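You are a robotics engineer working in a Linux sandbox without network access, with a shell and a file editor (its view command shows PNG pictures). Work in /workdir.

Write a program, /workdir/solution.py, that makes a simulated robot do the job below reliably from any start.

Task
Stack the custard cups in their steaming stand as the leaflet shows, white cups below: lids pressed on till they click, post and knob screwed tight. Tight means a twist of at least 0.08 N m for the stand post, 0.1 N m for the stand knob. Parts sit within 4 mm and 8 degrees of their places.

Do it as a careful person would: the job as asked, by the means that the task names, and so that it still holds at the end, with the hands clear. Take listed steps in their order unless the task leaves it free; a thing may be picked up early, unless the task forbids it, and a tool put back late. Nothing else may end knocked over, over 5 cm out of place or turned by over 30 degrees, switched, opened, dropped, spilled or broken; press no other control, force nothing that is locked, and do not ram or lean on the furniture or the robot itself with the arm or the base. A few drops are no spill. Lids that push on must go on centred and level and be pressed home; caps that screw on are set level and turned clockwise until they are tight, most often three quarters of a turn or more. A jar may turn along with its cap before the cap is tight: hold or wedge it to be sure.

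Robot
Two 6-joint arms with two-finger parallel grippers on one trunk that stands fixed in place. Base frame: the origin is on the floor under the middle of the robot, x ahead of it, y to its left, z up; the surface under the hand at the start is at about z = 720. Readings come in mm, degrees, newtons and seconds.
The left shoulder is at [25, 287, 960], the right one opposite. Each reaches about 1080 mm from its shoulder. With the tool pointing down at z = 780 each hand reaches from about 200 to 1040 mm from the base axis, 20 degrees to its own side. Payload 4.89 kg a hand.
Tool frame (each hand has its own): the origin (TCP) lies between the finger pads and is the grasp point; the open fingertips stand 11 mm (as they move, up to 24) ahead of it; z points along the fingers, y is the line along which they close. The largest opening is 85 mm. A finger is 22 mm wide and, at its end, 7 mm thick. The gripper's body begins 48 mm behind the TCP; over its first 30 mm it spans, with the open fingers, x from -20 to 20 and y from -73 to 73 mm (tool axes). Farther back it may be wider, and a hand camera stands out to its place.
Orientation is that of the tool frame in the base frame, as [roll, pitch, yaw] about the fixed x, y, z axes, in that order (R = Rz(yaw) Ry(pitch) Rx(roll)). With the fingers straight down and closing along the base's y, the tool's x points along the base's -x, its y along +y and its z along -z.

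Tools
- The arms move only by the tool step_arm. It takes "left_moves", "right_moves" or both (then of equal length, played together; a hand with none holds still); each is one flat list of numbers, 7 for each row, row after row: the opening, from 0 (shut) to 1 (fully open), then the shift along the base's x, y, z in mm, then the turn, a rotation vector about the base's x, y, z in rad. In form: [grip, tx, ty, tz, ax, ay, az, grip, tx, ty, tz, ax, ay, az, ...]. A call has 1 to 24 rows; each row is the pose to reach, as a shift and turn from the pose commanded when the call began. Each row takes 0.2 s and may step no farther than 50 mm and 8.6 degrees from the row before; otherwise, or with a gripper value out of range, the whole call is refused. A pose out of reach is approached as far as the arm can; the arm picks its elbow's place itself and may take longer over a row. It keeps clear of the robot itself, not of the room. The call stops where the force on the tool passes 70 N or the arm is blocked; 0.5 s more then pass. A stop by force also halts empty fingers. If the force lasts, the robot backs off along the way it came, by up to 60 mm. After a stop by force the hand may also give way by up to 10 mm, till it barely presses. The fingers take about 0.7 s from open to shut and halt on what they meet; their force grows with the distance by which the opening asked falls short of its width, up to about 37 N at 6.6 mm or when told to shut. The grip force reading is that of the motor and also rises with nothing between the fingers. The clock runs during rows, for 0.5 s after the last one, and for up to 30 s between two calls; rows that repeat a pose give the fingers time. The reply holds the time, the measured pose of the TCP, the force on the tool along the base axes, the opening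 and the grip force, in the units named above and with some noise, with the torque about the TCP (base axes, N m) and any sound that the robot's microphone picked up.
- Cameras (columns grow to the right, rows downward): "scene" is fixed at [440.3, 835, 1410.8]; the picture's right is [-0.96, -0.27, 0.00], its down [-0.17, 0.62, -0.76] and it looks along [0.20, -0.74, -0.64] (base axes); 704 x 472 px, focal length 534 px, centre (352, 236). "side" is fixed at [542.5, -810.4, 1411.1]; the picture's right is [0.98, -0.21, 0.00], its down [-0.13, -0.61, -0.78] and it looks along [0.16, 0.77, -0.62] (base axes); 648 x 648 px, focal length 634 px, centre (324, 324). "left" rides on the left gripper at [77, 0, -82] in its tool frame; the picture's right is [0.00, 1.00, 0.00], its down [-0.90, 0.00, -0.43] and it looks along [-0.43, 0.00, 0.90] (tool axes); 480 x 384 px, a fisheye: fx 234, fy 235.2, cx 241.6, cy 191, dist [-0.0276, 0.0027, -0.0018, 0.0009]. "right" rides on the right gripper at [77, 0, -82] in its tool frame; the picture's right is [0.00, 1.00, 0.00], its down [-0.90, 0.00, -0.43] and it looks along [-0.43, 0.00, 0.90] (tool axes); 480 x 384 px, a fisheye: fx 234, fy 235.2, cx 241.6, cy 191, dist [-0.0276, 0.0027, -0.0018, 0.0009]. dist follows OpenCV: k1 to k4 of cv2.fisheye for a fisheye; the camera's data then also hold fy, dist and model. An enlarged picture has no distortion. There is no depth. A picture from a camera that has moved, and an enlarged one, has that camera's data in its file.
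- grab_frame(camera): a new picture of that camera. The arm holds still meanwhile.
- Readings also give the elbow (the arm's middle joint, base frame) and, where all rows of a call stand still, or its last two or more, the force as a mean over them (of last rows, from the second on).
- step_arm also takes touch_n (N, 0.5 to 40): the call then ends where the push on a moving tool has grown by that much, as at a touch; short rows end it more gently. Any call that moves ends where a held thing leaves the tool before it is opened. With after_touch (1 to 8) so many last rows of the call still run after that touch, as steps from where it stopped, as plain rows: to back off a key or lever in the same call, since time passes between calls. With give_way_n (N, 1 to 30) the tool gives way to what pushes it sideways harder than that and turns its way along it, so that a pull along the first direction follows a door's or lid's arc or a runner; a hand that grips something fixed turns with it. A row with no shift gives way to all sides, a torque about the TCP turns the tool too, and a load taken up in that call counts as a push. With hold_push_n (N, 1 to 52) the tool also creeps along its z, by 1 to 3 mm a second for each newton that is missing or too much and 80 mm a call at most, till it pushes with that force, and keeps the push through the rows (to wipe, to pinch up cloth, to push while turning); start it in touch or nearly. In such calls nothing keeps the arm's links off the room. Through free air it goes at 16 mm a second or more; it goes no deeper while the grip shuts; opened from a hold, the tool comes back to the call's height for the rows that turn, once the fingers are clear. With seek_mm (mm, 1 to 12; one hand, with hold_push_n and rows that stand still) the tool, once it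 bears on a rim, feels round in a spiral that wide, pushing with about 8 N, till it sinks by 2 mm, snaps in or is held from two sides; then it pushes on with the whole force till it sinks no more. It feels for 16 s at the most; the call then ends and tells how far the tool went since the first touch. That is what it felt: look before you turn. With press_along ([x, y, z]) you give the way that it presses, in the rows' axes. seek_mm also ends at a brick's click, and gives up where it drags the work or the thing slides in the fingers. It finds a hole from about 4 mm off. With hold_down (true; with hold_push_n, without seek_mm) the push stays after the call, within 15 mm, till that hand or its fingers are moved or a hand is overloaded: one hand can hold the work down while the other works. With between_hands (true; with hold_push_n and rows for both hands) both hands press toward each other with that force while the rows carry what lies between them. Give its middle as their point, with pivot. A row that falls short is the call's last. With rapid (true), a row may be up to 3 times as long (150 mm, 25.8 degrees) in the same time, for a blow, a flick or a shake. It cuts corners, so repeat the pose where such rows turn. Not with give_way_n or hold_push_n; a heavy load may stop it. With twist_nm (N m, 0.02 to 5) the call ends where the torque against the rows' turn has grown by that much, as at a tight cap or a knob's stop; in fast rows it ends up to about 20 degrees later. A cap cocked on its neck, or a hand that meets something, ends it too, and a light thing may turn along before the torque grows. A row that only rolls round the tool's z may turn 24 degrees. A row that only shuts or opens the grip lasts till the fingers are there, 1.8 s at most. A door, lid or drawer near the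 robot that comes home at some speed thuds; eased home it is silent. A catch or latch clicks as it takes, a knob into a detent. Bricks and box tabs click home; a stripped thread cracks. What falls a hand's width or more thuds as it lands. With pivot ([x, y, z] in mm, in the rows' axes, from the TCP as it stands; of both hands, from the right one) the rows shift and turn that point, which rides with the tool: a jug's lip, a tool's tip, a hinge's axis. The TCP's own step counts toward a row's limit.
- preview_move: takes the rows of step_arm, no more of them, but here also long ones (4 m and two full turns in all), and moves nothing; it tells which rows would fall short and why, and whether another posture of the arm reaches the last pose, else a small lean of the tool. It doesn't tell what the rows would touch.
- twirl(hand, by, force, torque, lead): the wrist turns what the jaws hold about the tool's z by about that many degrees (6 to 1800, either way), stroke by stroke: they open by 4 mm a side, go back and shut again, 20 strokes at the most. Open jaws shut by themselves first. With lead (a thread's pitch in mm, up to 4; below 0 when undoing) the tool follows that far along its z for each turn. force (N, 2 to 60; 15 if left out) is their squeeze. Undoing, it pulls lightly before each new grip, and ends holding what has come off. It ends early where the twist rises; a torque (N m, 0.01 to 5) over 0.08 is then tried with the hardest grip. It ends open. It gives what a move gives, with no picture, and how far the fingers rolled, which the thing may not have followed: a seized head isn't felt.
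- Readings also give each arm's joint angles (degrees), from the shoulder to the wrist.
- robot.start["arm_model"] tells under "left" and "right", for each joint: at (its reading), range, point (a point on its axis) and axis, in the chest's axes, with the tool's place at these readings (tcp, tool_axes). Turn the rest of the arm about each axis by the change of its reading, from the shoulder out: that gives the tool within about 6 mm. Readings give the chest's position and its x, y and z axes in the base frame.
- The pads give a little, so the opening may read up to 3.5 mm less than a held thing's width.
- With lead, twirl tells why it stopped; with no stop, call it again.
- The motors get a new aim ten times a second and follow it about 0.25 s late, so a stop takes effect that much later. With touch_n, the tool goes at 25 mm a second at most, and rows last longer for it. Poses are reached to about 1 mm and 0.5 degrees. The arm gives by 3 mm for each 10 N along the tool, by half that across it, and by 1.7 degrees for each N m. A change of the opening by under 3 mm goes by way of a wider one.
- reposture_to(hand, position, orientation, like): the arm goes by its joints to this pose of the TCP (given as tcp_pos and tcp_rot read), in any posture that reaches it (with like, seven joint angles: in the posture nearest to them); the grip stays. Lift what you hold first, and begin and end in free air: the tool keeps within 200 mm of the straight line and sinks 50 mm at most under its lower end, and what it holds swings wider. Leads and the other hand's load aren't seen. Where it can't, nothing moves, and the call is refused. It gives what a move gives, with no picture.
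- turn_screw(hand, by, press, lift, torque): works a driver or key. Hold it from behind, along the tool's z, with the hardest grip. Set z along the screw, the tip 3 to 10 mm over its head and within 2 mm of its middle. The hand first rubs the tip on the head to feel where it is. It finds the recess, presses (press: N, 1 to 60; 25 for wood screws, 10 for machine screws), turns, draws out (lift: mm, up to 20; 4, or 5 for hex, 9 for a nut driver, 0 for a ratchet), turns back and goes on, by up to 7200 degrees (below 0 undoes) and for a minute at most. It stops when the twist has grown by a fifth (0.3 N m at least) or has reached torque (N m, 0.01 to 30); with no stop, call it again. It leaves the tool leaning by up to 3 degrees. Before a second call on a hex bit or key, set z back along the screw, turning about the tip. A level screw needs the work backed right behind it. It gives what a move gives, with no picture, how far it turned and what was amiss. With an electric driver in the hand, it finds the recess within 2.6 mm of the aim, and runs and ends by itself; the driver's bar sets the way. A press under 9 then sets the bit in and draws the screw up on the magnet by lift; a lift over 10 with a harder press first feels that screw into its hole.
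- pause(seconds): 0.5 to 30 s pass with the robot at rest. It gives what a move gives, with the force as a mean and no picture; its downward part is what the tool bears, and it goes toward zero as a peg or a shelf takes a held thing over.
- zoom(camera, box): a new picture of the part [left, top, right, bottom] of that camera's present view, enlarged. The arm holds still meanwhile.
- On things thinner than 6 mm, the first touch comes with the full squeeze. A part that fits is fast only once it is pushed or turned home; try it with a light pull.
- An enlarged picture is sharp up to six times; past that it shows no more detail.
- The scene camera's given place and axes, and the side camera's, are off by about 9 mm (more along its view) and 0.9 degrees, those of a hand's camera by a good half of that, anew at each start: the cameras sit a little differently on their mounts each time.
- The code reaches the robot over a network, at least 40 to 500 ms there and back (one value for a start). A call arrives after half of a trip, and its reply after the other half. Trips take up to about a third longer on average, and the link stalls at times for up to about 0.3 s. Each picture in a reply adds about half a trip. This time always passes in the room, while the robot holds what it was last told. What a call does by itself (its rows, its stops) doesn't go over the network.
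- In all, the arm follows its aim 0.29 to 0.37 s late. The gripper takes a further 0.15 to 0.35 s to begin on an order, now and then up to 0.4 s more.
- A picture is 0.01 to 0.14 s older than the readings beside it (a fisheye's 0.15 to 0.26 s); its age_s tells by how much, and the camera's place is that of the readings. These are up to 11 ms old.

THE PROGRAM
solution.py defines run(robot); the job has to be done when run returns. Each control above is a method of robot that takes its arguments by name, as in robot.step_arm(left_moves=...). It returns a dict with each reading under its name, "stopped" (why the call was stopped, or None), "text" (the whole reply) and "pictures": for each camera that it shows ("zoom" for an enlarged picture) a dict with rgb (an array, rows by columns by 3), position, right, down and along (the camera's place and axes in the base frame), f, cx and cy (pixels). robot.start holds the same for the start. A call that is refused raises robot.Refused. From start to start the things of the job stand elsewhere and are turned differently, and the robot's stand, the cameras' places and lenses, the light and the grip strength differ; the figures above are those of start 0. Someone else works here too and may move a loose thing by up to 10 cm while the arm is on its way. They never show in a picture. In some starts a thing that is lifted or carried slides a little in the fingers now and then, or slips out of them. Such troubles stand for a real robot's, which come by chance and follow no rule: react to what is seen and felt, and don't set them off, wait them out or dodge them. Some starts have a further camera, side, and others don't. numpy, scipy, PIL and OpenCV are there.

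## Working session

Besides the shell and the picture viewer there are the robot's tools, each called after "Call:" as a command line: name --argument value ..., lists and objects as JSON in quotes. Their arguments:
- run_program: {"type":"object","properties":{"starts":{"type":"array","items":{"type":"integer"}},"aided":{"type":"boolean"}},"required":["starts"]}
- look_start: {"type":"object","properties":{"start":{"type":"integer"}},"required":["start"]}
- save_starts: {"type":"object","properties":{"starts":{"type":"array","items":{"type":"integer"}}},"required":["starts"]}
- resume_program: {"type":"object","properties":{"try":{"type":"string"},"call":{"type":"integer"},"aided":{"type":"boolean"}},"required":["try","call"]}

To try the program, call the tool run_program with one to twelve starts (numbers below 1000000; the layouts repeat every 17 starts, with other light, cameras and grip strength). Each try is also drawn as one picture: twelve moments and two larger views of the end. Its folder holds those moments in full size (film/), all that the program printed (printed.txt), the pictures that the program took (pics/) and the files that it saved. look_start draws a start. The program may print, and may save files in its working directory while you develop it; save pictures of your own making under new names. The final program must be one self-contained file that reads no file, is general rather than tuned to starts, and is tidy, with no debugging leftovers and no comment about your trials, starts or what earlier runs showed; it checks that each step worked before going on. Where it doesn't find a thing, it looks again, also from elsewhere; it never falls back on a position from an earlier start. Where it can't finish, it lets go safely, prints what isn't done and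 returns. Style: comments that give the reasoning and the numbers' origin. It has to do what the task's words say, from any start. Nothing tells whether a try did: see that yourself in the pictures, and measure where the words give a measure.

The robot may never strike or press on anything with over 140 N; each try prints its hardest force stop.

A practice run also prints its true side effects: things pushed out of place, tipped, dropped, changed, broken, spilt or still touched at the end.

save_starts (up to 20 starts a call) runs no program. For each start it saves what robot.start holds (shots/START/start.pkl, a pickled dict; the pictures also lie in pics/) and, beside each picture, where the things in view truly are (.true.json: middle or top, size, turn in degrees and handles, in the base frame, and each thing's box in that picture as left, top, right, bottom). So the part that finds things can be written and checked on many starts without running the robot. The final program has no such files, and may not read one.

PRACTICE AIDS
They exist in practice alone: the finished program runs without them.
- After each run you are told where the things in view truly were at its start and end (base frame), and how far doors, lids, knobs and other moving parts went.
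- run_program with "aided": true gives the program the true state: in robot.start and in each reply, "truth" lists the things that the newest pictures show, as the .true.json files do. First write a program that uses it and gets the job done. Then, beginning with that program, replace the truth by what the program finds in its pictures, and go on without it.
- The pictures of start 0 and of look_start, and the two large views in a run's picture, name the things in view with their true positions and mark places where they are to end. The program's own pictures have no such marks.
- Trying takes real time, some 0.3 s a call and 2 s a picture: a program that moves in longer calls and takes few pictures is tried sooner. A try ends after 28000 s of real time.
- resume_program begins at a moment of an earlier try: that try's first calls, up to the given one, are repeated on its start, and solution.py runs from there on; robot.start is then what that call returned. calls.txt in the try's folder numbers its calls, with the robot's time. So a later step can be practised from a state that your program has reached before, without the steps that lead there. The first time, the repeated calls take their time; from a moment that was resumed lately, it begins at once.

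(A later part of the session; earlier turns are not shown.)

```bash
cd /workdir && cat src/e_find.py src/f_plan.py
```

```text
# ------------------------------------------------------------- finding parts

CELL = 2.0      # mm per cell of the table maps
CELLS = np.stack(np.meshgrid(np.arange(170, 1170, CELL), np.arange(-700, 836, CELL)), -1)
KIT = {"tier": ["", ""], "foot": ["pierced"], "cover": [""], "lid": ["yellow", "teal"] * 3,
       "cup": ["white", "brown"] * 3, "post": [""], "knob": [""]}
# Tilts at which a part may come to rest: on the board's 8 mm edge, on another part, on its
# side or upside down.
TILTS = {"foot": (), "tier": (7,), "cover": (9,), "lid": (14, 35), "cup": (16, 50, 86, 180),
         "post": (90,), "knob": (20, 45, 70, 96, 180)}
# How far a fit may tip a part, which bridges those tilts.
LEANS = {"foot": 1, "tier": 4, "cover": 6, "lid": 14, "cup": 16, "post": 4, "knob": 16}
# Turns to try for the parts that are not quite round: three rings, eight flutes.
TWISTS = {"tier": np.arange(-60, 60, 20), "knob": np.arange(-15, 30, 15)}


def level_map(view, height, parts=()):
    """The picture laid out on a level plane, and where it shows that plane."""
    coarse = np.dstack([CELLS[::4, ::4] + 1.5 * CELL, np.full(CELLS[::4, ::4].shape[:2], height)])
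    pixels = cv2.resize(view.pixels(coarse).astype(np.float32), None, fx=4, fy=4)
    shown = view.shows(coarse.reshape(-1, 3), parts).reshape(coarse.shape[:2])
    return sample(view.blurred(0.7), pixels), shown.repeat(4, 0).repeat(4, 1)


def edge_map(view, height):
    """Edges on a level plane as complex numbers: twice their angle, strength up to 1."""
    image, covered = level_map(view, height)
    across, down = cv2.Sobel(image, -1, 1, 0, scale=1 / 8), cv2.Sobel(image, -1, 0, 1, scale=1 / 8)
    channels = np.ones(3, np.float32)
    doubled = (across ** 2 - down ** 2) @ channels + 2j * ((across * down) @ channels)
    return doubled * (covered / (abs(doubled) + 4))


def ring_kernel(radius):
    reach = int(radius / CELL) + 3
    rows, columns = np.mgrid[-reach:reach + 1, -reach:reach + 1] * CELL
    weights = np.exp(-((np.hypot(rows, columns) - radius) / CELL) ** 2)
    return np.complex64(weights / weights.sum() * np.exp(-2j * np.arctan2(rows, columns)))


def likeness(view, kind):
    """For each cell, how much it looks as if a part of this kind stood there."""
    shape = SHAPES[kind]
    if kind == "knob":      # it may lie any way round, but it is dark and has no colour
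        light, red, yellow = np.moveaxis(level_map(view, BOARD + 18)[0], -1, 0)
        colour, patch = np.hypot(red, yellow), (9, 9)   # 18 mm, half the knob's width
        paleness = cv2.blur(np.log(light + colour + 10), patch)
        around = [np.roll(paleness, step, (0, 1)) for step in np.int32(circle(32 / CELL, 8)[:, :2])]
        # Two of the eight sides may be dark too, with its shadow or a neighbour.
        return (np.sort(around, axis=0)[2] - paleness) / (1 + cv2.blur(colour, patch) / 20)
    if kind == "post":      # its two sides run straight away from the camera
        across = unit(CELLS - view.eye[:2])[..., ::-1] * (-1, 1)
        heights = np.linspace(10, shape.height - 20, 6)
        edges = sum(edge_map(view, BOARD + z) for z in heights) / len(heights)
        sides = np.float32((edges * (across @ (1, -1j)) ** 2).real)
        return np.minimum(*(sample(sides, (CELLS + side * across - CELLS[0, 0]) / CELL)
                            for side in (-shape.radius, shape.radius)))
    rims = [rim for rim in shape.backs or shape.rims if rim[:2] == (0, 0)]
    return sum(fftconvolve(edge_map(view, BOARD + z), ring_kernel(radius), "same").real
               for _, _, z, radius, *_ in rims) / len(rims)


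def peaks(score):
    """The spots at which a map peaks, the highest first."""
    tops = (score == maximum_filter(score, 21)) & (score > 0.02)
    return CELLS[tops][np.argsort(-score[tops])]


def likely_spots(views, kind):
    """Spots on the table that look like this kind of part."""
    total, covers = 0, 0.5
    for view in views:
        covered = level_map(view, BOARD + SHAPES[kind].height / 2)[1]
        covered = minimum_filter(covered, 15, mode="constant")
        total += maximum_filter(likeness(view, kind), 3) * covered
        covers += covered
    return peaks(cv2.GaussianBlur(total / covers, (0, 0), 1))


def changed_spots(views, earlier, known, near):
    """Spots with edges that neither were there earlier nor belong to a known part.

    Those near the given place count for more.
    """
    total, covers = 0, 0.5
    for view, before in zip(views, earlier):
        covered = minimum_filter(level_map(view, BOARD, known)[1], 9, mode="constant")
        new, old = abs(edge_map(view, BOARD)), abs(edge_map(before, BOARD))
        total += (new - maximum_filter(old, 5)).clip(0) * covered
        covers += covered
    score = cv2.GaussianBlur(total / covers, (0, 0), 14 / CELL)
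    return peaks(score / (1 + np.linalg.norm(CELLS - near[:2], axis=2) / 300))


def best_of(parts):
    return max(parts, key=lambda part: part.quality)


def locate(part, views, reach, others=(), scales=THOROUGH):
    """Fit a part that is within `reach` of where it is thought to be."""
    others, twists = [other for other in others if other is not part], TWISTS.get(part.kind, ())
    spin = 0.55 * (twists[1] - twists[0]) if len(twists) else 0

    def fitted(start, spread, scales):
        trial = Part(part.kind, start)
        fit([trial], views, spread, pose(trial.middle, start[:3, :3]), others, scales)
        return trial

    def tipped(lean):
        start, spread = part.pose, np.array([reach, reach, min(reach, 7), lean, lean, spin])
        if spin:
            start = best_of(fitted(start @ pose(rotation=turn(Z, twist)), spread, FINE)
                            for twist in twists).pose
            spread /= 2
        return fitted(start, spread, scales)

    seen = tipped(LEANS[part.kind])
    if tilt(part.pose) < 3 < tilt(seen.pose):   # from overhead a gleam can pass for a tilt
        level = tipped(0)
        if level.quality > 0.95 * seen.quality:
            seen = level
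    part.pose, part.quality = seen.pose, seen.quality


def locate_held(part, view, grasp):
    """Fit a part that may have slid down between the pads or swung about their line."""
    if part.kind in TWISTS:     # the fingers may have rolled it onto one of its flats
        seen = Part(part.kind, part.pose)
        locate(seen, [view], 3, scales=FINE)
        twist = bearing(seen.pose[:3, 0] @ part.pose[:3, :3])
        part.pose = part.pose @ pose(rotation=turn(Z, twist))
    axis, across, spin = part.pose[:3, 2], view.tool[:3, 1], 3 * (part.kind in TWISTS)
    frame = pose(part.pose[:3, 3] + axis * grasp.height,
                 np.c_[np.cross(across, axis), unit(across - axis * (across @ axis)), axis])
    held = part.shape.height - grasp.height + grasp.bite    # how far it can slide before it falls
    slid = [Part(part.kind, shifted(part.pose, Z * -slide)) for slide in np.arange(0, held, 7)]
    for trial in slid:          # once the pads barely hold it, it can tip sideways too
        fit([trial], [view], (6, 1.5, 5, 8, 20, spin), frame, scales=FINE)
    slid = best_of(slid)
    fit([slid], [view], (2, 0.7, 2, 1.5, 3, spin), frame)
    if fit([part], [view], (5, 0.7, 5, 1.5, 10, spin), frame) < 0.9 * slid.quality:
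        part.pose, part.quality = slid.pose, slid.quality


def resting(kind, spot, rotation):
    """A part that is turned this way and rests on the board with its middle over the spot."""
    part = Part(kind, pose(rotation=rotation))
    part.pose = shifted(part.pose, (*(spot[:2] - part.middle[:2]), BOARD - part.bottom))
    return part


def grid(reach):
    """Level shifts out to this reach, close enough that a blurred edge cannot pass between."""
    steps = np.arange(-reach, reach + 1, 2 + reach / 100)
    return np.array([(x, y, 0) for x, y in product(steps, steps) if math.hypot(x, y) <= reach])


def matches(view, parts, shifts):
    """How well the parts' outline lies along the picture's edges after each of these shifts."""
    points, tangents = map(np.vstack, zip(*(outline(part, view.eye) for part in parts)))
    shown = view.unhidden(points, parts)
    points, tangents = points[shown], tangents[shown]
    doubled = 2 * np.radians(bearing(view.normals(points, tangents)))
    edges = sample(view.edges, view.pixels(points + shifts[:, None]), cv2.BORDER_CONSTANT)
    return np.einsum("spc,pc->s", edges, np.c_[np.cos(doubled), np.sin(doubled)]) / len(points)


def credibility(part, view, others):
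    """The match of a fitted part, weighed against the ways in which a wrong guess can match.

    A corner or edge of the board fits only some sides, so the worse half of them counts extra.
    A lid or a tier's ring may fit all of it, so edges within 3.5 mm of known ones don't count.
    """
    points, tangents = shown_outline([part], view, others)
    if len(points) < 12 or any(math.dist(part.middle, other.middle) < 8 for other in others):
        return 0.0
    pixels, normals = view.pixels(points), view.normals(points, tangents)
    match = edge_profiles(view, pixels, normals, 0.5)
    known = unit(shown_outline(others, view, [part])[0] - view.eye)
    gaps = np.linalg.norm(np.cross((points - view.eye)[:, None], known), axis=2)
    match = match[:, HALF - 2:HALF + 3].max(1) * (gaps > 3.5).all(1)
    outward = np.sign((normals * (pixels - view.pixels(part.middle))).sum(1, keepdims=True))
    octants = bearing(normals * outward) // 45
    sides = sorted(match[octants == octant].mean() for octant in set(octants))
    quality = (part.quality + np.mean(sides[:max(1, len(sides) // 2)])) / 2
    # Propped up or upside down is rare, and from overhead looks much like upright.
    quality *= 0.9 if 20 < tilt(part.pose) < 60 or tilt(part.pose) > 120 else 1
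    # A good match of a few points means little.
    return quality * min(1, 2.5 * len(points) / len(outline(part, view.eye)[0]))


def seek(part, views, reach, others):
    """Find a part within `reach` of where it is thought to be, however it lies.

    Each way of resting is slid over the last picture, and the most promising ones are
    fitted to all the pictures.  Returns the best as a new part.
    """
    others, view = [other for other in others if other is not part], views[-1]
    shifts = grid(reach)
    for x, y, radius, top in (column for other in others for column in other.columns()):
        over = np.linalg.norm((part.middle + shifts)[:, :2] - (x, y), axis=1) < radius + 5
        shifts[over, 2] = shifts[over, 2].clip(top - BOARD)     # it may have fallen on that
    shifts = np.vstack([shifts, shifts + Z * (TABLE - BOARD)])

    def placed(rotation):
        trial = resting(part.kind, part.middle, rotation)
        scores = matches(view, [trial], shifts)
        trial.pose, trial.quality = shifted(trial.pose, shifts[scores.argmax()]), scores.max()
        return trial

    def ranked(trials):
        return sorted(trials, key=lambda trial: -trial.quality)

    def refit(trials, reach, scales):
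        for trial in trials:
            locate(trial, views, reach, others, scales)
            trial.quality = credibility(trial, view, others)
        return ranked(trials)

    tips, twists = [np.eye(3)], turn(Z, TWISTS.get(part.kind, np.zeros(1)))
    for angle in TILTS[part.kind]:      # the long, thin post needs fine steps of heading
        tips += list(turn(circle(1, {90: 72, 180: 1}.get(angle, 12)), np.array(angle)))
    upright, *tipped = (best_of(map(placed, tip @ twists)) for tip in tips)
    trials = [Part(part.kind, part.pose), upright, *ranked(tipped)[:1 + 2 * len(TILTS[part.kind])]]
    return refit(refit(trials, 7, FINE)[:3], 3, THOROUGH)[0]


def ground_part(part, views, others):
    """Use that a part which is nearly level, on the board or the table, is quite so."""
    others = [other for other in others if other is not part]
    level = min((BOARD, TABLE), key=lambda height: abs(part.pose[2, 3] - height))
    if tilt(part.pose) < 3 and abs(part.pose[2, 3] - level) < 3:
        part.pose = pose((*part.pose[:2, 3], level), turn(Z, bearing(part.pose[:3, 0])))
        fit([part], views, (3, 3, 0, 0, 0, 2 * (part.kind in TWISTS)), None, others, FINE)


def colours(part, views, radius, height):
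    """Hues and saturations round one of the part's circles, from all pictures that show it."""
    points = apply(part.pose, circle(radius, 24) + Z * height)
    return np.vstack([view.hsv(points) for view in views if view.frames(part)])[:, :2]


def filling(part, views):
    """The colours of a lid's top or of the custard in a cup."""
    return colours(part, views, 12, min(part.shape.height, 35))


def finish_of(part, views):
    """What the part's top looks like; a cup is told by its custard and its rim."""
    views = [view for view in views if view.frames(part)]
    if not views:
        return "unseen"
    if part.kind == "foot":     # its plate is pierced all over, so lightness jumps round a circle
        ring = apply(part.pose, circle(60, 300) + (0, 0, 14))
        jumps = [np.median(abs(np.diff(sample(view.lab, view.pixels(ring)[None])[0, :, 0])))
                 for view in views]
        return "pierced" if max(jumps) > 1 else "plain"
    if part.kind not in ("lid", "cup"):
        return ""
    hue, saturation = np.median(filling(part, views), axis=0)
    if 140 < hue < 220 and saturation > 0.3:
        return "teal"
    # Vanilla's saturation is under 0.55 and a yellow lid's over that.  Bright light blurs
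    # this bound, so each kind has the benefit of the doubt.
    if 35 < hue < 75 and saturation > (0.47 if part.kind == "lid" else 0.62):
        return "yellow"
    # A gleam or too much light turns either custard white, so only points with colour vote:
    # chocolate and its cup have hues round 20, vanilla round 47.
    points = np.vstack([filling(part, views), colours(part, views, 25, part.shape.height)])
    hues = points[points[:, 1] > 0.2, 0]
    return "brown" if (hues < 28).sum() > 0.5 * (abs(hues - 55) < 20).sum() else "white"


def overlap(a, b):
    return apart(pose(a.middle), pose(b.middle)) < a.shape.radius + b.shape.radius - 10


def leaflet_gap(points, foot):
    """Distance to the space kept free for the leaflet, which leans back behind the foot.

    It is 480 wide and 280 high, and starts where the board ends, 95 behind the foot's axis.
    """
    x, y, z = np.moveaxis(points - (*foot[:2], TABLE), -1, 0)
    return np.maximum.reduce([0.88 * (95 + 0.53 * z - x), abs(y) - 270, z - 290])


def vacant(trial, known):
    """Whether the trial stands clear of known parts and of the leaflet with its drawings."""
    return not any(overlap(trial, part)
                   or part.kind == "foot" and leaflet_gap(trial.middle, part.middle) < 0
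                   for part in known)


def find_parts(views, known, kinds):
    """The parts of these kinds that wide pictures show standing, other than the known ones.

    The most telling shapes go first, since each part found rules out a place.
    """
    found = list(known)

    def wanted(trial):
        if not vacant(trial, found):
            return False
        trial.finish = finish_of(trial, views)
        return KIT[trial.kind].count(trial.finish) > sum(part.name == trial.name for part in found)

    def merit(trial):   # from afar a vanilla cup can pass for a pale yellow lid
        return trial.quality + (trial.kind == "lid") * np.median(filling(trial, views)[:, 1]) / 2

    for kind in kinds:
        missing = len(KIT[kind]) - sum(part.kind == kind for part in found)
        if not missing:
            continue
        trials = (Part(kind, pose((*spot, BOARD))) for spot in likely_spots(views, kind))
        trials = list(islice(filter(wanted, trials), missing + 3))
        if kind != "knob":      # from afar its outline tells less than its darkness
            for trial in trials:
                # Until they are calibrated the hands' cameras disagree, so each fit uses one.
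                showing = [view for view in views if view.frames(trial)]
                arm = min(showing, key=lambda view: apart(view.pose, trial.pose)).arm
                locate(trial, [view for view in showing if view.arm is arm], 8, found)
            trials = [trial for trial in trials if trial.quality > MATCH and wanted(trial)]
            if kind != "post":  # a table leg fits its outline too, but not from all sides
                trials.sort(key=merit, reverse=True)
        for trial in trials:
            if wanted(trial):
                found.append(trial)
    return found[len(known):]


# ------------------------------------------------------------------ planning

SPINS = np.arange(0, 360, 10)
SLACK = 16      # how much wider than a part the fingers open
ROOM = 3        # least gap between the hand and a part it is not to touch
WRIST = 60      # radius of the wrist's joints


def holds(part, grasp, spins=SPINS):
    """Tool poses in the part's frame that hold it by this grasp, one for each spin."""
    depth = tip_depth(grasp.width)
    tool = pointing(Z * grasp.height, lean=grasp.lean) @ pose(Z * (grasp.bite - depth))
    corners = np.array([(-11, 0, depth), (11, 0, depth)])
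    # A leaning pad's corner must come no lower on the part than the tip of an upright one,
    tool = shifted(tool, Z * max(0, grasp.height - grasp.bite - apply(tool, corners)[:, 2].min()))
    # nor down to the ground if the part lies on its side.
    tools = part.pose @ pose(rotation=turn(Z, spins)) @ tool
    lift = (part.bottom + 1.5 - apply(tools, corners)[..., 2].min(-1)).clip(0)
    return inverse(part.pose) @ shifted(tools, lift[..., None] * Z)


@dataclass
class Plan:
    cost: float
    arm: Arm
    part: Part
    grasp: Grasp
    spin: float

    @property
    def tool(self):
        return self.part.pose @ holds(self.part, self.grasp, self.spin)


class Table:
    """What stands on the table, and where a hand has room among it."""

    def __init__(self, arms):
        self.arms = arms
        self.loose = []     # parts still to be stacked
        self.stack = []     # the foot and what sits on it, in order
        self.level = []     # spots known to lie on the board
        self.behind = None  # where the foot was laid out, in front of the leaflet
        self.mishaps = []   # poses at which something went wrong

    @property
    def parts(self):
        return self.stack + self.loose

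    def nearest_arm(self, part):
        return min(self.arms, key=lambda arm: math.dist(arm.base, part.middle))

    def gaps(self, points, without=None):
        """For each set of points, the least distance to a part, the leaflet or the robot."""
        gaps = np.maximum(points[..., 0] - 165, points[..., 2] - 800)   # the robot's own stand
        if self.behind is not None:
            gaps = np.minimum(gaps, leaflet_gap(points, self.behind))
        low, high = points.reshape(-1, 3).min(0) - 80, points.reshape(-1, 3).max(0) + 80
        for part in self.parts:
            for x, y, radius, top in part.columns() if part is not without else ():
                if top > low[2] and math.dist(np.clip((x, y), low[:2], high[:2]), (x, y)) < radius:
                    level = np.hypot(points[..., 0] - x, points[..., 1] - y) - radius
                    gaps = np.minimum(gaps, np.maximum(level, points[..., 2] - top))
        return gaps.min(-1)

    def ground(self, points, part):
        """Height of the ground under points near a part, which may lie off the board."""
        if part is None or part.bottom > BOARD - 3 or not self.level:
            return BOARD
        spot = part.middle[:2]
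        toward = unit(np.clip(spot, np.min(self.level, 0), np.max(self.level, 0)) - spot)
        return np.where((points[..., :2] - spot) @ toward > part.shape.radius - 3, BOARD, TABLE)

    def room(self, arm, poses, opening, part=None):
        """The gap that the hand and wrist have at each pose while they work on `part`."""
        points, wrist = apply(poses, hand_points(opening)), arm.posture(poses)[2]
        ground = self.ground(points, part)
        if part is not None:    # a part that lies lower than expected shows that the ground does
            ground = np.minimum(ground, np.maximum(part.bottom, ground - 1.5))
        gaps = np.minimum(self.gaps(points, part), self.gaps(wrist) - WRIST)
        clear = (points[..., 2] > ground).all(-1) & (wrist[..., 2] > BOARD + WRIST + 20).all(-1)
        return np.where(clear, gaps, -1)

    def costs(self, arm, poses, part, grasp, rise):
        """How awkward it is to hold the part at each pose, and to go up from it by `rise`.

        One point is a millimetre less room than 12, a centimetre less spare reach than 4,
        60 degrees of roll or 12 of lean.
        """
        spare, roll, _ = arm.posture(poses)
        lean = np.degrees(np.arccos(np.clip(-poses[:, 2, 2], -1, 1)))
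        usable = (lean < 100) & arm.reaches(poses) & arm.reaches(shifted(poses, Z * rise))
        result = np.full(len(poses), np.inf)
        if usable.any():
            gaps = self.room(arm, poses[usable], grasp.width + SLACK, part)
            result[usable] = np.where(gaps > ROOM, 12 - gaps.clip(max=12), np.inf)
        for mishap in self.mishaps:     # try a grasp that differs by 25 degrees or more
            near = np.linalg.norm(poses[:, :3, 3] - mishap[:3, 3], axis=1) < 40
            result += 6 * (near & (abs(poses[:, :3, 1] @ mishap[:3, 1]) > 0.9))
        return result + (40 - spare.clip(max=40)) / 10 + abs(roll) / 60 + (lean / 12) ** 1.1

    def plan(self, part, goal, rise, choice=None):
        """The best arm and grasp to take a part straight to its goal, or None."""
        plans = []
        for arm, grasp in product(self.arms, choice or part.shape.grasps):
            tools = holds(part, grasp)
            taking = self.costs(arm, part.pose @ tools, part, grasp, np.ptp(part.hull[:, 2]) + 15)
            if taking.min() < np.inf:
                # Round parts may land turned any way, a tier by thirds of a turn.
                ways = len(SPINS) // 3 if part.kind == "tier" else 1
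                setting = self.costs(arm, goal @ tools, part, grasp, rise).reshape(-1, ways).min(0)
                total = taking + np.resize(setting, len(SPINS))
                plans.append(Plan(total.min(), arm, part, grasp, SPINS[total.argmin()]))
        return min((plan for plan in plans if plan.cost < np.inf),
                   key=lambda plan: plan.cost, default=None)

    def free_places(self, part, rotation):
        """Clear places on the board for the part turned this way; those near both arms first."""
        board = cv2.convexHull(np.float32(self.level))
        spots = [spot for spot in CELLS[::15, ::15].reshape(-1, 2)
                 if cv2.pointPolygonTest(board, spot, True) > 15]
        spots.sort(key=lambda spot: max(math.dist(spot, arm.base[:2]) for arm in self.arms))
        stops = (resting(part.kind, spot, rotation) for spot in spots)
        return [stop.pose for stop in stops if self.gaps(stop.hull, part) > 20]

    def relay(self, part, goal, rise):
        """A free place from which the part can be taken on, with the plan to bring it there.

        A fallen part is stood up.  One that is upside down or faces the wrong way for
        that is first laid so that it can be.
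        """
        first = part.pose
        lying = turn(circle(1, 8), np.array(90)) if tilt(first) > 45 else []
        for rotation in (np.eye(3), *lying):
            places = self.free_places(part, rotation)
            for stop in places[::1 + len(places) // 12]:
                plan = self.plan(part, stop, 40)
                part.pose = stop
                upright = pose((*part.middle[:2], BOARD))
                onward = plan and (self.plan(part, goal, rise) or
                                   tilt(stop) > 45 and self.plan(part, upright, 40))
                part.pose = first
                if onward:
                    return stop, plan
        raise Setback(f"no arm can bring the {part.name} to its place")

    def landing(self, arm, goal, rise):
        """The spin about the goal's axis with which the hand best sets its load there."""
        spins = SPINS[::len(SPINS) // 3] if arm.load.kind == "tier" else SPINS
        spins = pose(rotation=turn(Z, spins))
        costs = self.costs(arm, goal @ spins @ inverse(arm.hold), arm.load, arm.grasp, rise)
        if costs.min() == np.inf:
            raise Setback(f"the {arm.load.name} cannot be put down as it is held")
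        return spins[costs.argmin()]

    def lookout(self, arm, hover, parts):
        """A pose at or near `hover` from which the load hides little of these parts."""
        view, load, options = View(arm.lens, arm), Part(arm.load.kind, hover), []
        for offset in np.vstack([np.zeros(3), *(circle(r, 8) + Z * 30 for r in (70, 140, 200))]):
            view.tool = shifted(hover, offset)
            load.pose = view.tool @ arm.hold
            gap = self.gaps(apply(view.tool, arm.cloud()), arm.load)
            if not options or arm.reaches(view.tool) and gap > 15:
                seen = len(shown_outline(parts, view, [load, *self.stack])[0])
                options.append((seen / (1 + np.linalg.norm(offset) / 120), view.tool))
        return max(options, key=lambda option: option[0])[1]

    def vantage(self, arm, part, size):
        """A pose from which the camera sees this far round the part, beside the open fingers."""
        aimed = pointing(part.middle, bearing(part.middle - arm.base), 10)
        spots = np.array([arm.drawn_in(aimed @ pose((-40, 0, -1.5 * size - more)))
                          for more in range(0, 200, 30)])
        return spots[np.argmax(self.room(arm, spots, WIDEST) > 20)]

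    def route(self, arm, goal):
        """Rows of poses to the goal that keep hand and load clear of everything.

        A load goes at 150 mm/s, so that it doesn't swing, and stays low, so that it would
        not fall far; but 60 mm over the board it passes even a cup that was moved unseen.
        """
        stride, margin, pick = (30, 14, min) if arm.load else (42, 18, max)
        cloud, way = arm.cloud(), np.array([arm.aim, *arm.rows(arm.aim, goal, stride)])

        def gaps(poses):
            wrist = self.gaps(arm.posture(poses)[2]) - WRIST
            return np.minimum(self.gaps(apply(poses, cloud), arm.load), wrist)

        heights = np.full(len(way), pick(way[[0, -1], 2, 3]))
        heights[[0, -1]] = way[[0, -1], 2, 3]
        steps = np.arange(len(way))
        climbs = abs(steps - steps[:, None]) * math.sqrt(LONGEST_ROW ** 2 - stride ** 2)
        for _ in range(40):
            ramps = (heights - climbs).max(1)
            # Once up, it stays up until the last thing in the way is passed.
            ramps = np.minimum(np.maximum.accumulate(ramps),
                               np.maximum.accumulate(ramps[::-1])[::-1])
            over = np.array([arm.drawn_in(shifted(row, Z * (height - row[2, 3])))
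                             for row, height in zip(way, ramps)])
            low = (gaps(over) < margin) | (apply(over, cloud)[..., 2].min(1) < BOARD + 60)
            if not low.any():
                rows = np.array([arm.aim, *arm.rows(arm.aim, over[0], stride), *over[1:],
                                 *arm.rows(over[-1], goal, stride)])
                clear = gaps(rows)      # the ends may lie closer to things than the rest
                if clear.min() > min(clear[0], clear[-1], 2 * ROOM) - 2:
                    return rows[1:]
                break
            # The arm cuts corners, so the rows next to a low one are raised with it.
            heights = np.maximum(heights, maximum_filter1d(low * (over[:, 2, 3] + 10), 3))
        raise Setback(f"the {arm.side} hand has no clear way")
```

```bash
cd /workdir && sed -n 1,300p src/g_job.py
```

```text
# ------------------------------------------------------------------- the job

ORDER = ["pierced foot", "post", "tier", *["white cup"] * 3, *["yellow lid"] * 3,
         "tier", *["brown cup"] * 3, *["teal lid"] * 3, "cover", "knob"]
# Twist asked for: the task's 0.08 and 0.1, and more than the sensor's noise on top.
TORQUES = {"post": 0.14, "knob": 0.17}
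THREADS = {"post": 3, "knob": 6}    # how far they stand over their places before screwing
PITCH = 1.0     # of the M6 threads
TOUCH = 4       # a touch that stands clear of the force sensor's noise
PATIENCE = 7    # attempts at one step before the job is given up
# Rows of overviews as (how far in front of the stand, how far to its left each one is).  A
# picture takes in about 400 x 400 mm; the third row is only for what the others have missed.
SWEEPS = ((140, (-390, -130, 130, 390)), (280, (470, 230, 0, -230, -470)),
          (30, (-460, -200, 60, 320)))


def in_place(part, goal, proud, view):
    """Whether a part sits at its goal or this much higher, as far as one picture tells.

    A picture tells distance least well, so a part that seems too low is drawn up along
    the line of sight.
    """
    sight, above = part.middle - view.eye, part.pose[2, 3] - goal[2, 3]
    if -7 < above < 0:
        part.pose = shifted(part.pose, sight * -above / sight[2])
    play = 8 if part.kind in ("tier", "cover") else 5   # on the post it may nudge the stand along
    return (part.quality > 0.8 * MATCH and tilt(part.pose) < 7 and -7 < above < 3.5 + proud
            and math.dist(part.middle[:2], goal[:2, 3]) < play)


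class Job:
    def __init__(self, robot):
        self.robot = robot
        self.arms = [Arm(robot, side) for side in ("left", "right")]
        self.table = Table(self.arms)
        self.stack = self.table.stack
        self.sweeps = []        # the rows of overviews of the table as it was laid out
        self.ready = False      # whether the parts are found and the cameras calibrated
        self.busy = None        # the arm that is over the table; the other is at home
        self.doubted = None     # the part to look for after a setback
        self.misses = []        # parts as they were thought to lie, but were not found there
        self.fast = set()       # parts that are pressed home or screwed tight

    # ---- moving about

    def park(self, arm):
        arm.go(*self.table.route(arm, pointing(arm.home)), rest=0)

    def travel(self, arm, goal, opening=None, **options):
        if self.busy not in (arm, None):
            self.park(self.busy)
        self.busy = arm
        if opening is not None:
            arm.grip = opening
        arm.go(*self.table.route(arm, goal), **options)

    def rise(self, arm, height, **options):
        arm.go(arm.drawn_in(shifted(arm.aim, Z * height)), **options)

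    # ---- finding things

    def overview(self, arm, spot):
        self.travel(arm, spot, opening=WIDEST)
        return arm.picture((110, 30, 374, 270))     # all that shows above the fingers

    def survey(self):
        """Find the parts from 340 mm above the table, looking again from elsewhere if need be."""
        # The fixed camera is too coarse for the small parts, but shows where to look.  If it
        # shows nothing, the rows of overviews are laid across the middle of the arms' reach.
        glimpsed = find_parts([View(self.robot.start["pictures"]["scene"])], [], ("tier", "foot"))
        centre = np.mean([part.middle for part in glimpsed], axis=0) if glimpsed else (800, 0)
        self.sweeps = []
        for back, offsets in SWEEPS:
            self.sweeps.append([])
            for offset in offsets:
                arm = max(self.arms, key=lambda arm: arm.base[1] * (centre[1] + 2 * offset))
                spot = pointing((centre[0] - back, centre[1] + offset, TABLE + 340), lean=10)
                self.sweeps[-1].append(self.overview(arm, arm.drawn_in(spot)))
            found = find_parts(sum(self.sweeps, []), [], KIT)
            centre = next((part.middle for part in found if part.kind == "foot"), centre)
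            if len(found) == len(ORDER) and len(self.sweeps) > 1:
                break
        self.stack[:] = [part for part in found if part.kind == "foot"]
        self.table.loose = [part for part in found if part.kind != "foot"]
        if not self.stack:
            raise Setback("the stand's foot was not found")
        if self.table.behind is None:
            self.table.behind = self.stack[0].middle

    def calibrate(self, arm):
        """Look at one lid from six sides and distances to learn where the camera sits."""
        def lookouts(lid):
            facing = bearing(lid.middle - arm.base)
            for distance, yaw, lean, aside in ((200, 0, 0, 110), (110, 0, 25, 0), (110, 65, -15, 0),
                                               (70, 65, 0, 0), (70, -65, 0, 0), (130, -65, 0, -80)):
                spot = pointing(lid.middle, facing + yaw, lean) @ pose((0, aside, -distance))
                if arm.reaches(spot) and self.table.room(arm, spot[None], WIDEST)[0] > 12:
                    yield spot

        lids = [part for part in self.table.loose if part.kind == "lid"]
        if not lids:
            raise Setback("no lid was found")
        # An untried lid with the most views; of those, a level one in the middle of the range.
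        lid = min(lids, key=lambda lid: (
            sum(apart(lid.pose, mishap) < 20 for mishap in self.table.mishaps),
            -len(list(lookouts(lid))),
            abs(math.dist(lid.middle, arm.base) - 650) + 10 * tilt(lid.pose)))
        views = []
        for spot in lookouts(lid):
            self.travel(arm, spot, opening=WIDEST, rest=2)
            views.append(arm.look([lid], 18))
        if len(views) < 4 or hand_eye(views, lid) > 0.8:
            arm.mount = MOUNT
            self.table.mishaps.append(lid.pose)
            raise Setback(f"the {lid.name} did not stay where it was seen")
        arm.calibrated = True

    def chart(self):
        """With both cameras calibrated, place the parts anew and note where the board is."""
        views = sum(self.sweeps, [])
        parts = [part for part in self.table.parts if part.kind != "knob"]
        for part in parts:
            showing = [view for view in views if view.frames(part)]
            locate(part, showing, 9, parts)
            ground_part(part, showing, parts)
            if part.quality < MATCH and part.kind != "foot":    # it was mistaken, or has moved
                self.table.loose.remove(part)
        self.table.loose += find_parts(views, self.table.parts, KIT)
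        foot = self.stack[0]
        foot.pose = pose((*foot.pose[:2, 3], BOARD))
        self.table.level = [part.middle[:2] for part in parts if part.pose[2, 3] > BOARD - 3]

    def top_tier(self):
        """The uppermost tier with the cups and lids on it; together they can turn on the post."""
        tiers = [index for index, part in enumerate(self.stack) if part.kind == "tier"]
        return self.stack[tiers[-1]:tiers[-1] + 7] if tiers else []

    def sight_stand(self, arm, support):
        """Measure where the stand is, and in it the part that takes the next one."""
        views, others, tier = [arm.look(self.stack, 10)], self.table.parts, self.top_tier()
        match = fit(self.stack, views, (8, 8, 0, 0, 0, 4 * bool(tier)), self.stack[0].pose, others)
        if tier:    # it has a little play on the post, as a cup has in its ring
            match = max(match, fit(tier, views, (1, 1, 0, 0, 0, 8), tier[0].pose, others))
        if match < MATCH:
            self.doubted = self.stack[0]
            raise Setback("the stand is not where it was")
        if support.kind == "cup":
            fit([support], views, (2, 2, 0, 0, 0, 0), None, others, FINE)

    def find_stand(self):
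        """Find the stand again after someone has moved it, by up to 10 cm."""
        foot, arm = self.stack[0], self.table.nearest_arm(self.stack[0])
        self.travel(arm, self.table.vantage(arm, foot, 200), opening=WIDEST)
        view, shifts = arm.look(self.stack, 115), grid(115)
        shift = shifts[matches(view, self.stack, shifts).argmax()]
        for part in self.stack:
            part.pose = shifted(part.pose, shift)
        tier = self.top_tier()
        if tier:
            turns = foot.pose @ pose(rotation=turn(Z, SPINS)) @ inverse(foot.pose)
            best = max(turns, key=lambda turned: matches(
                view, [Part(part.kind, turned @ part.pose) for part in tier], grid(4)).max())
            for part in tier:
                part.pose = best @ part.pose
        self.sight_stand(arm, foot)

    def leads(self, part):
        """Places in which a lost part may be, as parts put there; the likeliest first."""
        yield part
        if part.name == ORDER[len(self.stack)] and overlap(part, self.stack[0]):
            yield Part(part.kind, self.next_place()[1])
        for earlier in self.sweeps:
            earlier = sorted(earlier, key=lambda view: view.arm is not self.busy)
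            views = [self.overview(view.arm, view.tool) for view in earlier]
            changed = changed_spots(views, earlier, self.table.parts, part.middle)
            alike = (spot for spot in likely_spots(views, part.kind)
                     if vacant(Part(part.kind, pose((*spot, BOARD))), self.table.parts))
            for spot in (*changed[:3], *islice(alike, 2)):
                yield Part(part.kind, pose((*spot, BOARD)))
        for offset in circle(50, 3):
            yield Part(part.kind, shifted((self.top_tier() or self.stack)[0].pose, offset))

    def hunt(self, part):
        """Find a part that was moved, has fallen or was overlooked, by close looks."""
        best, shown_in, reach = Part(part.kind, part.pose), None, 60
        half = max(part.shape.radius, part.shape.height / 2)
        size = reach + half
        for lead in self.leads(part):
            arm = self.table.nearest_arm(lead)
            self.travel(arm, self.table.vantage(arm, lead, size), opening=WIDEST)
            below = resting(part.kind, lead.middle, np.eye(3))
            views = [arm.look([lead, below], size - part.shape.radius)]
            seen = seek(lead, views, reach, self.table.parts)
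            # Where it was missed more than once, something else must look like it.
            missed = sum(miss.kind == seen.kind and math.dist(miss.middle, seen.middle) < half
                         for miss in self.misses)
            seen.quality *= 0.7 ** max(0, missed - 1)
            # A cup that has fallen over doesn't show its custard.
            if seen.quality > best.quality and (tilt(seen.pose) > 45
                                                or finish_of(seen, views) == part.finish):
                best, shown_in = seen, views[0]
            if best.quality > SURE:
                break
        if best.quality < MATCH:
            raise Setback(f"the {part.name} was not found")
        best.finish, goal = part.finish, self.next_place()[1]
        if (best.name == ORDER[len(self.stack)]
                and in_place(best, goal, THREADS.get(best.kind, 0), shown_in)):
            self.settle(best, goal)
            self.stack.append(best)
        else:
            self.table.loose.append(best)

    # ---- taking and setting down

    def close_in(self, plan):
        """Bring the open fingers round the part, looking twice on the way.

        Returns False if it lies so differently that the grasp has to be chosen anew.
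        """
        arm, part, planned = plan.arm, plan.part, plan.tool
        others, self.doubted = [other for other in self.table.parts if other is not part], part

        def suits(seen):
            """Place the part as it was seen; tells whether the planned grasp is still good."""
            if seen.quality < MATCH:
                self.misses.append(Part(part.kind, part.pose))
                raise Setback(f"the {part.name} is not where it was seen")
            part.pose = seen.pose
            ground_part(part, views, others)
            plan.spin = bearing(-planned[:3, 1] @ part.pose[:3, :3]) + 90
            cost = self.table.costs(arm, plan.tool[None], part, plan.grasp, 30)[0]
            return (cost < np.inf and plan.tool[:3, 2] @ planned[:3, 2] > 0.96
                    and math.dist(plan.tool[:3, 3], planned[:3, 3]) < 10)

        # Come straight down, as far as that is possible between the fingers.
        up = unit(Z - planned[:3, 1] * planned[2, 1])
        clear = part.hull[:, 2].max() - planned[2, 3] + 36
        self.travel(arm, arm.drawn_in(shifted(planned, up * (clear + 50))),
                    opening=plan.grasp.width + SLACK)
        views = [arm.look([part], 18)]
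        if not suits(seek(part, views, 20, others)):
            return False
        arm.go(shifted(plan.tool, up * clear))
        views.append(arm.look([part], 8))
        near = Part(part.kind, part.pose)
        locate(near, views[1:], 3, others)
        # Both pictures tell the distance better than the nearer one, as long as they agree.
        both = seek(part, views, 4, others)
        if not suits(both if both.quality > 0.8 * near.quality > 0.8 * MATCH else near):
            return False
        if arm.move(shifted(plan.tool, up * (clear - 10)), plan.tool, touch_n=TOUCH):
            raise Setback(f"the fingers met something on their way round the {part.name}")
        return True

    def grip(self, plan):
        """Shut the fingers on the part, and check by their opening that they have it."""
        arm, part, grasp = plan.arm, plan.part, plan.grasp
        arm.go(opening=grasp.width - 8, rest=3)
        if not -4 < arm.opening - grasp.width < 2:
            self.misses.append(Part(part.kind, part.pose))
            raise Setback(f"the fingers did not close on the {part.name}")
        hold = inverse(arm.pose) @ part.pose
        hold[1, 3] -= (hold @ (0, 0, grasp.height, 1))[1]   # they have centred it
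        arm.load, arm.grasp, arm.hold, arm.source = part, grasp, hold, arm.pose

    def sight_load(self, arm):
        """Measure how the part sits in the fingers."""
        part = arm.load
        lower = Part(part.kind, shifted(part.pose, Z * -0.2 * part.shape.height))
        locate_held(part, arm.look([part, lower], 10), arm.grasp)
        if part.quality < MATCH:
            raise Setback(f"the {part.name} is not in the fingers as it was")
        arm.hold = inverse(arm.pose) @ part.pose

    def over(self, arm, goal, height):
        """The tool pose that has the load this high above the goal."""
        return shifted(goal, Z * height) @ inverse(arm.hold)

    def lower(self, arm, goal):
        """Lower the load until it bears on something; returns how far above the goal it is then."""
        for _ in range(5):      # rubbing along the post may count as a touch too
            before = arm.load.pose[2, 3] - goal[2, 3]
            stopped = arm.move(self.over(arm, goal, -4), touch_n=TOUCH)
            if stopped and "as was asked" not in stopped:
                raise Setback(f"the {arm.side} arm was stopped: {stopped}")
            above = arm.load.pose[2, 3] - goal[2, 3]
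            if above < 2 or before - above < 1.5:
                break
        return above

    def press(self, arm, force, **options):
        arm.move(rest=5, hold_push_n=force, press_along=[0, 0, -1], **options)

    def release(self, arm, rise):
        arm.load = None
        arm.go(opening=arm.grasp.width + SLACK, rest=2)
        self.rise(arm, rise)
```

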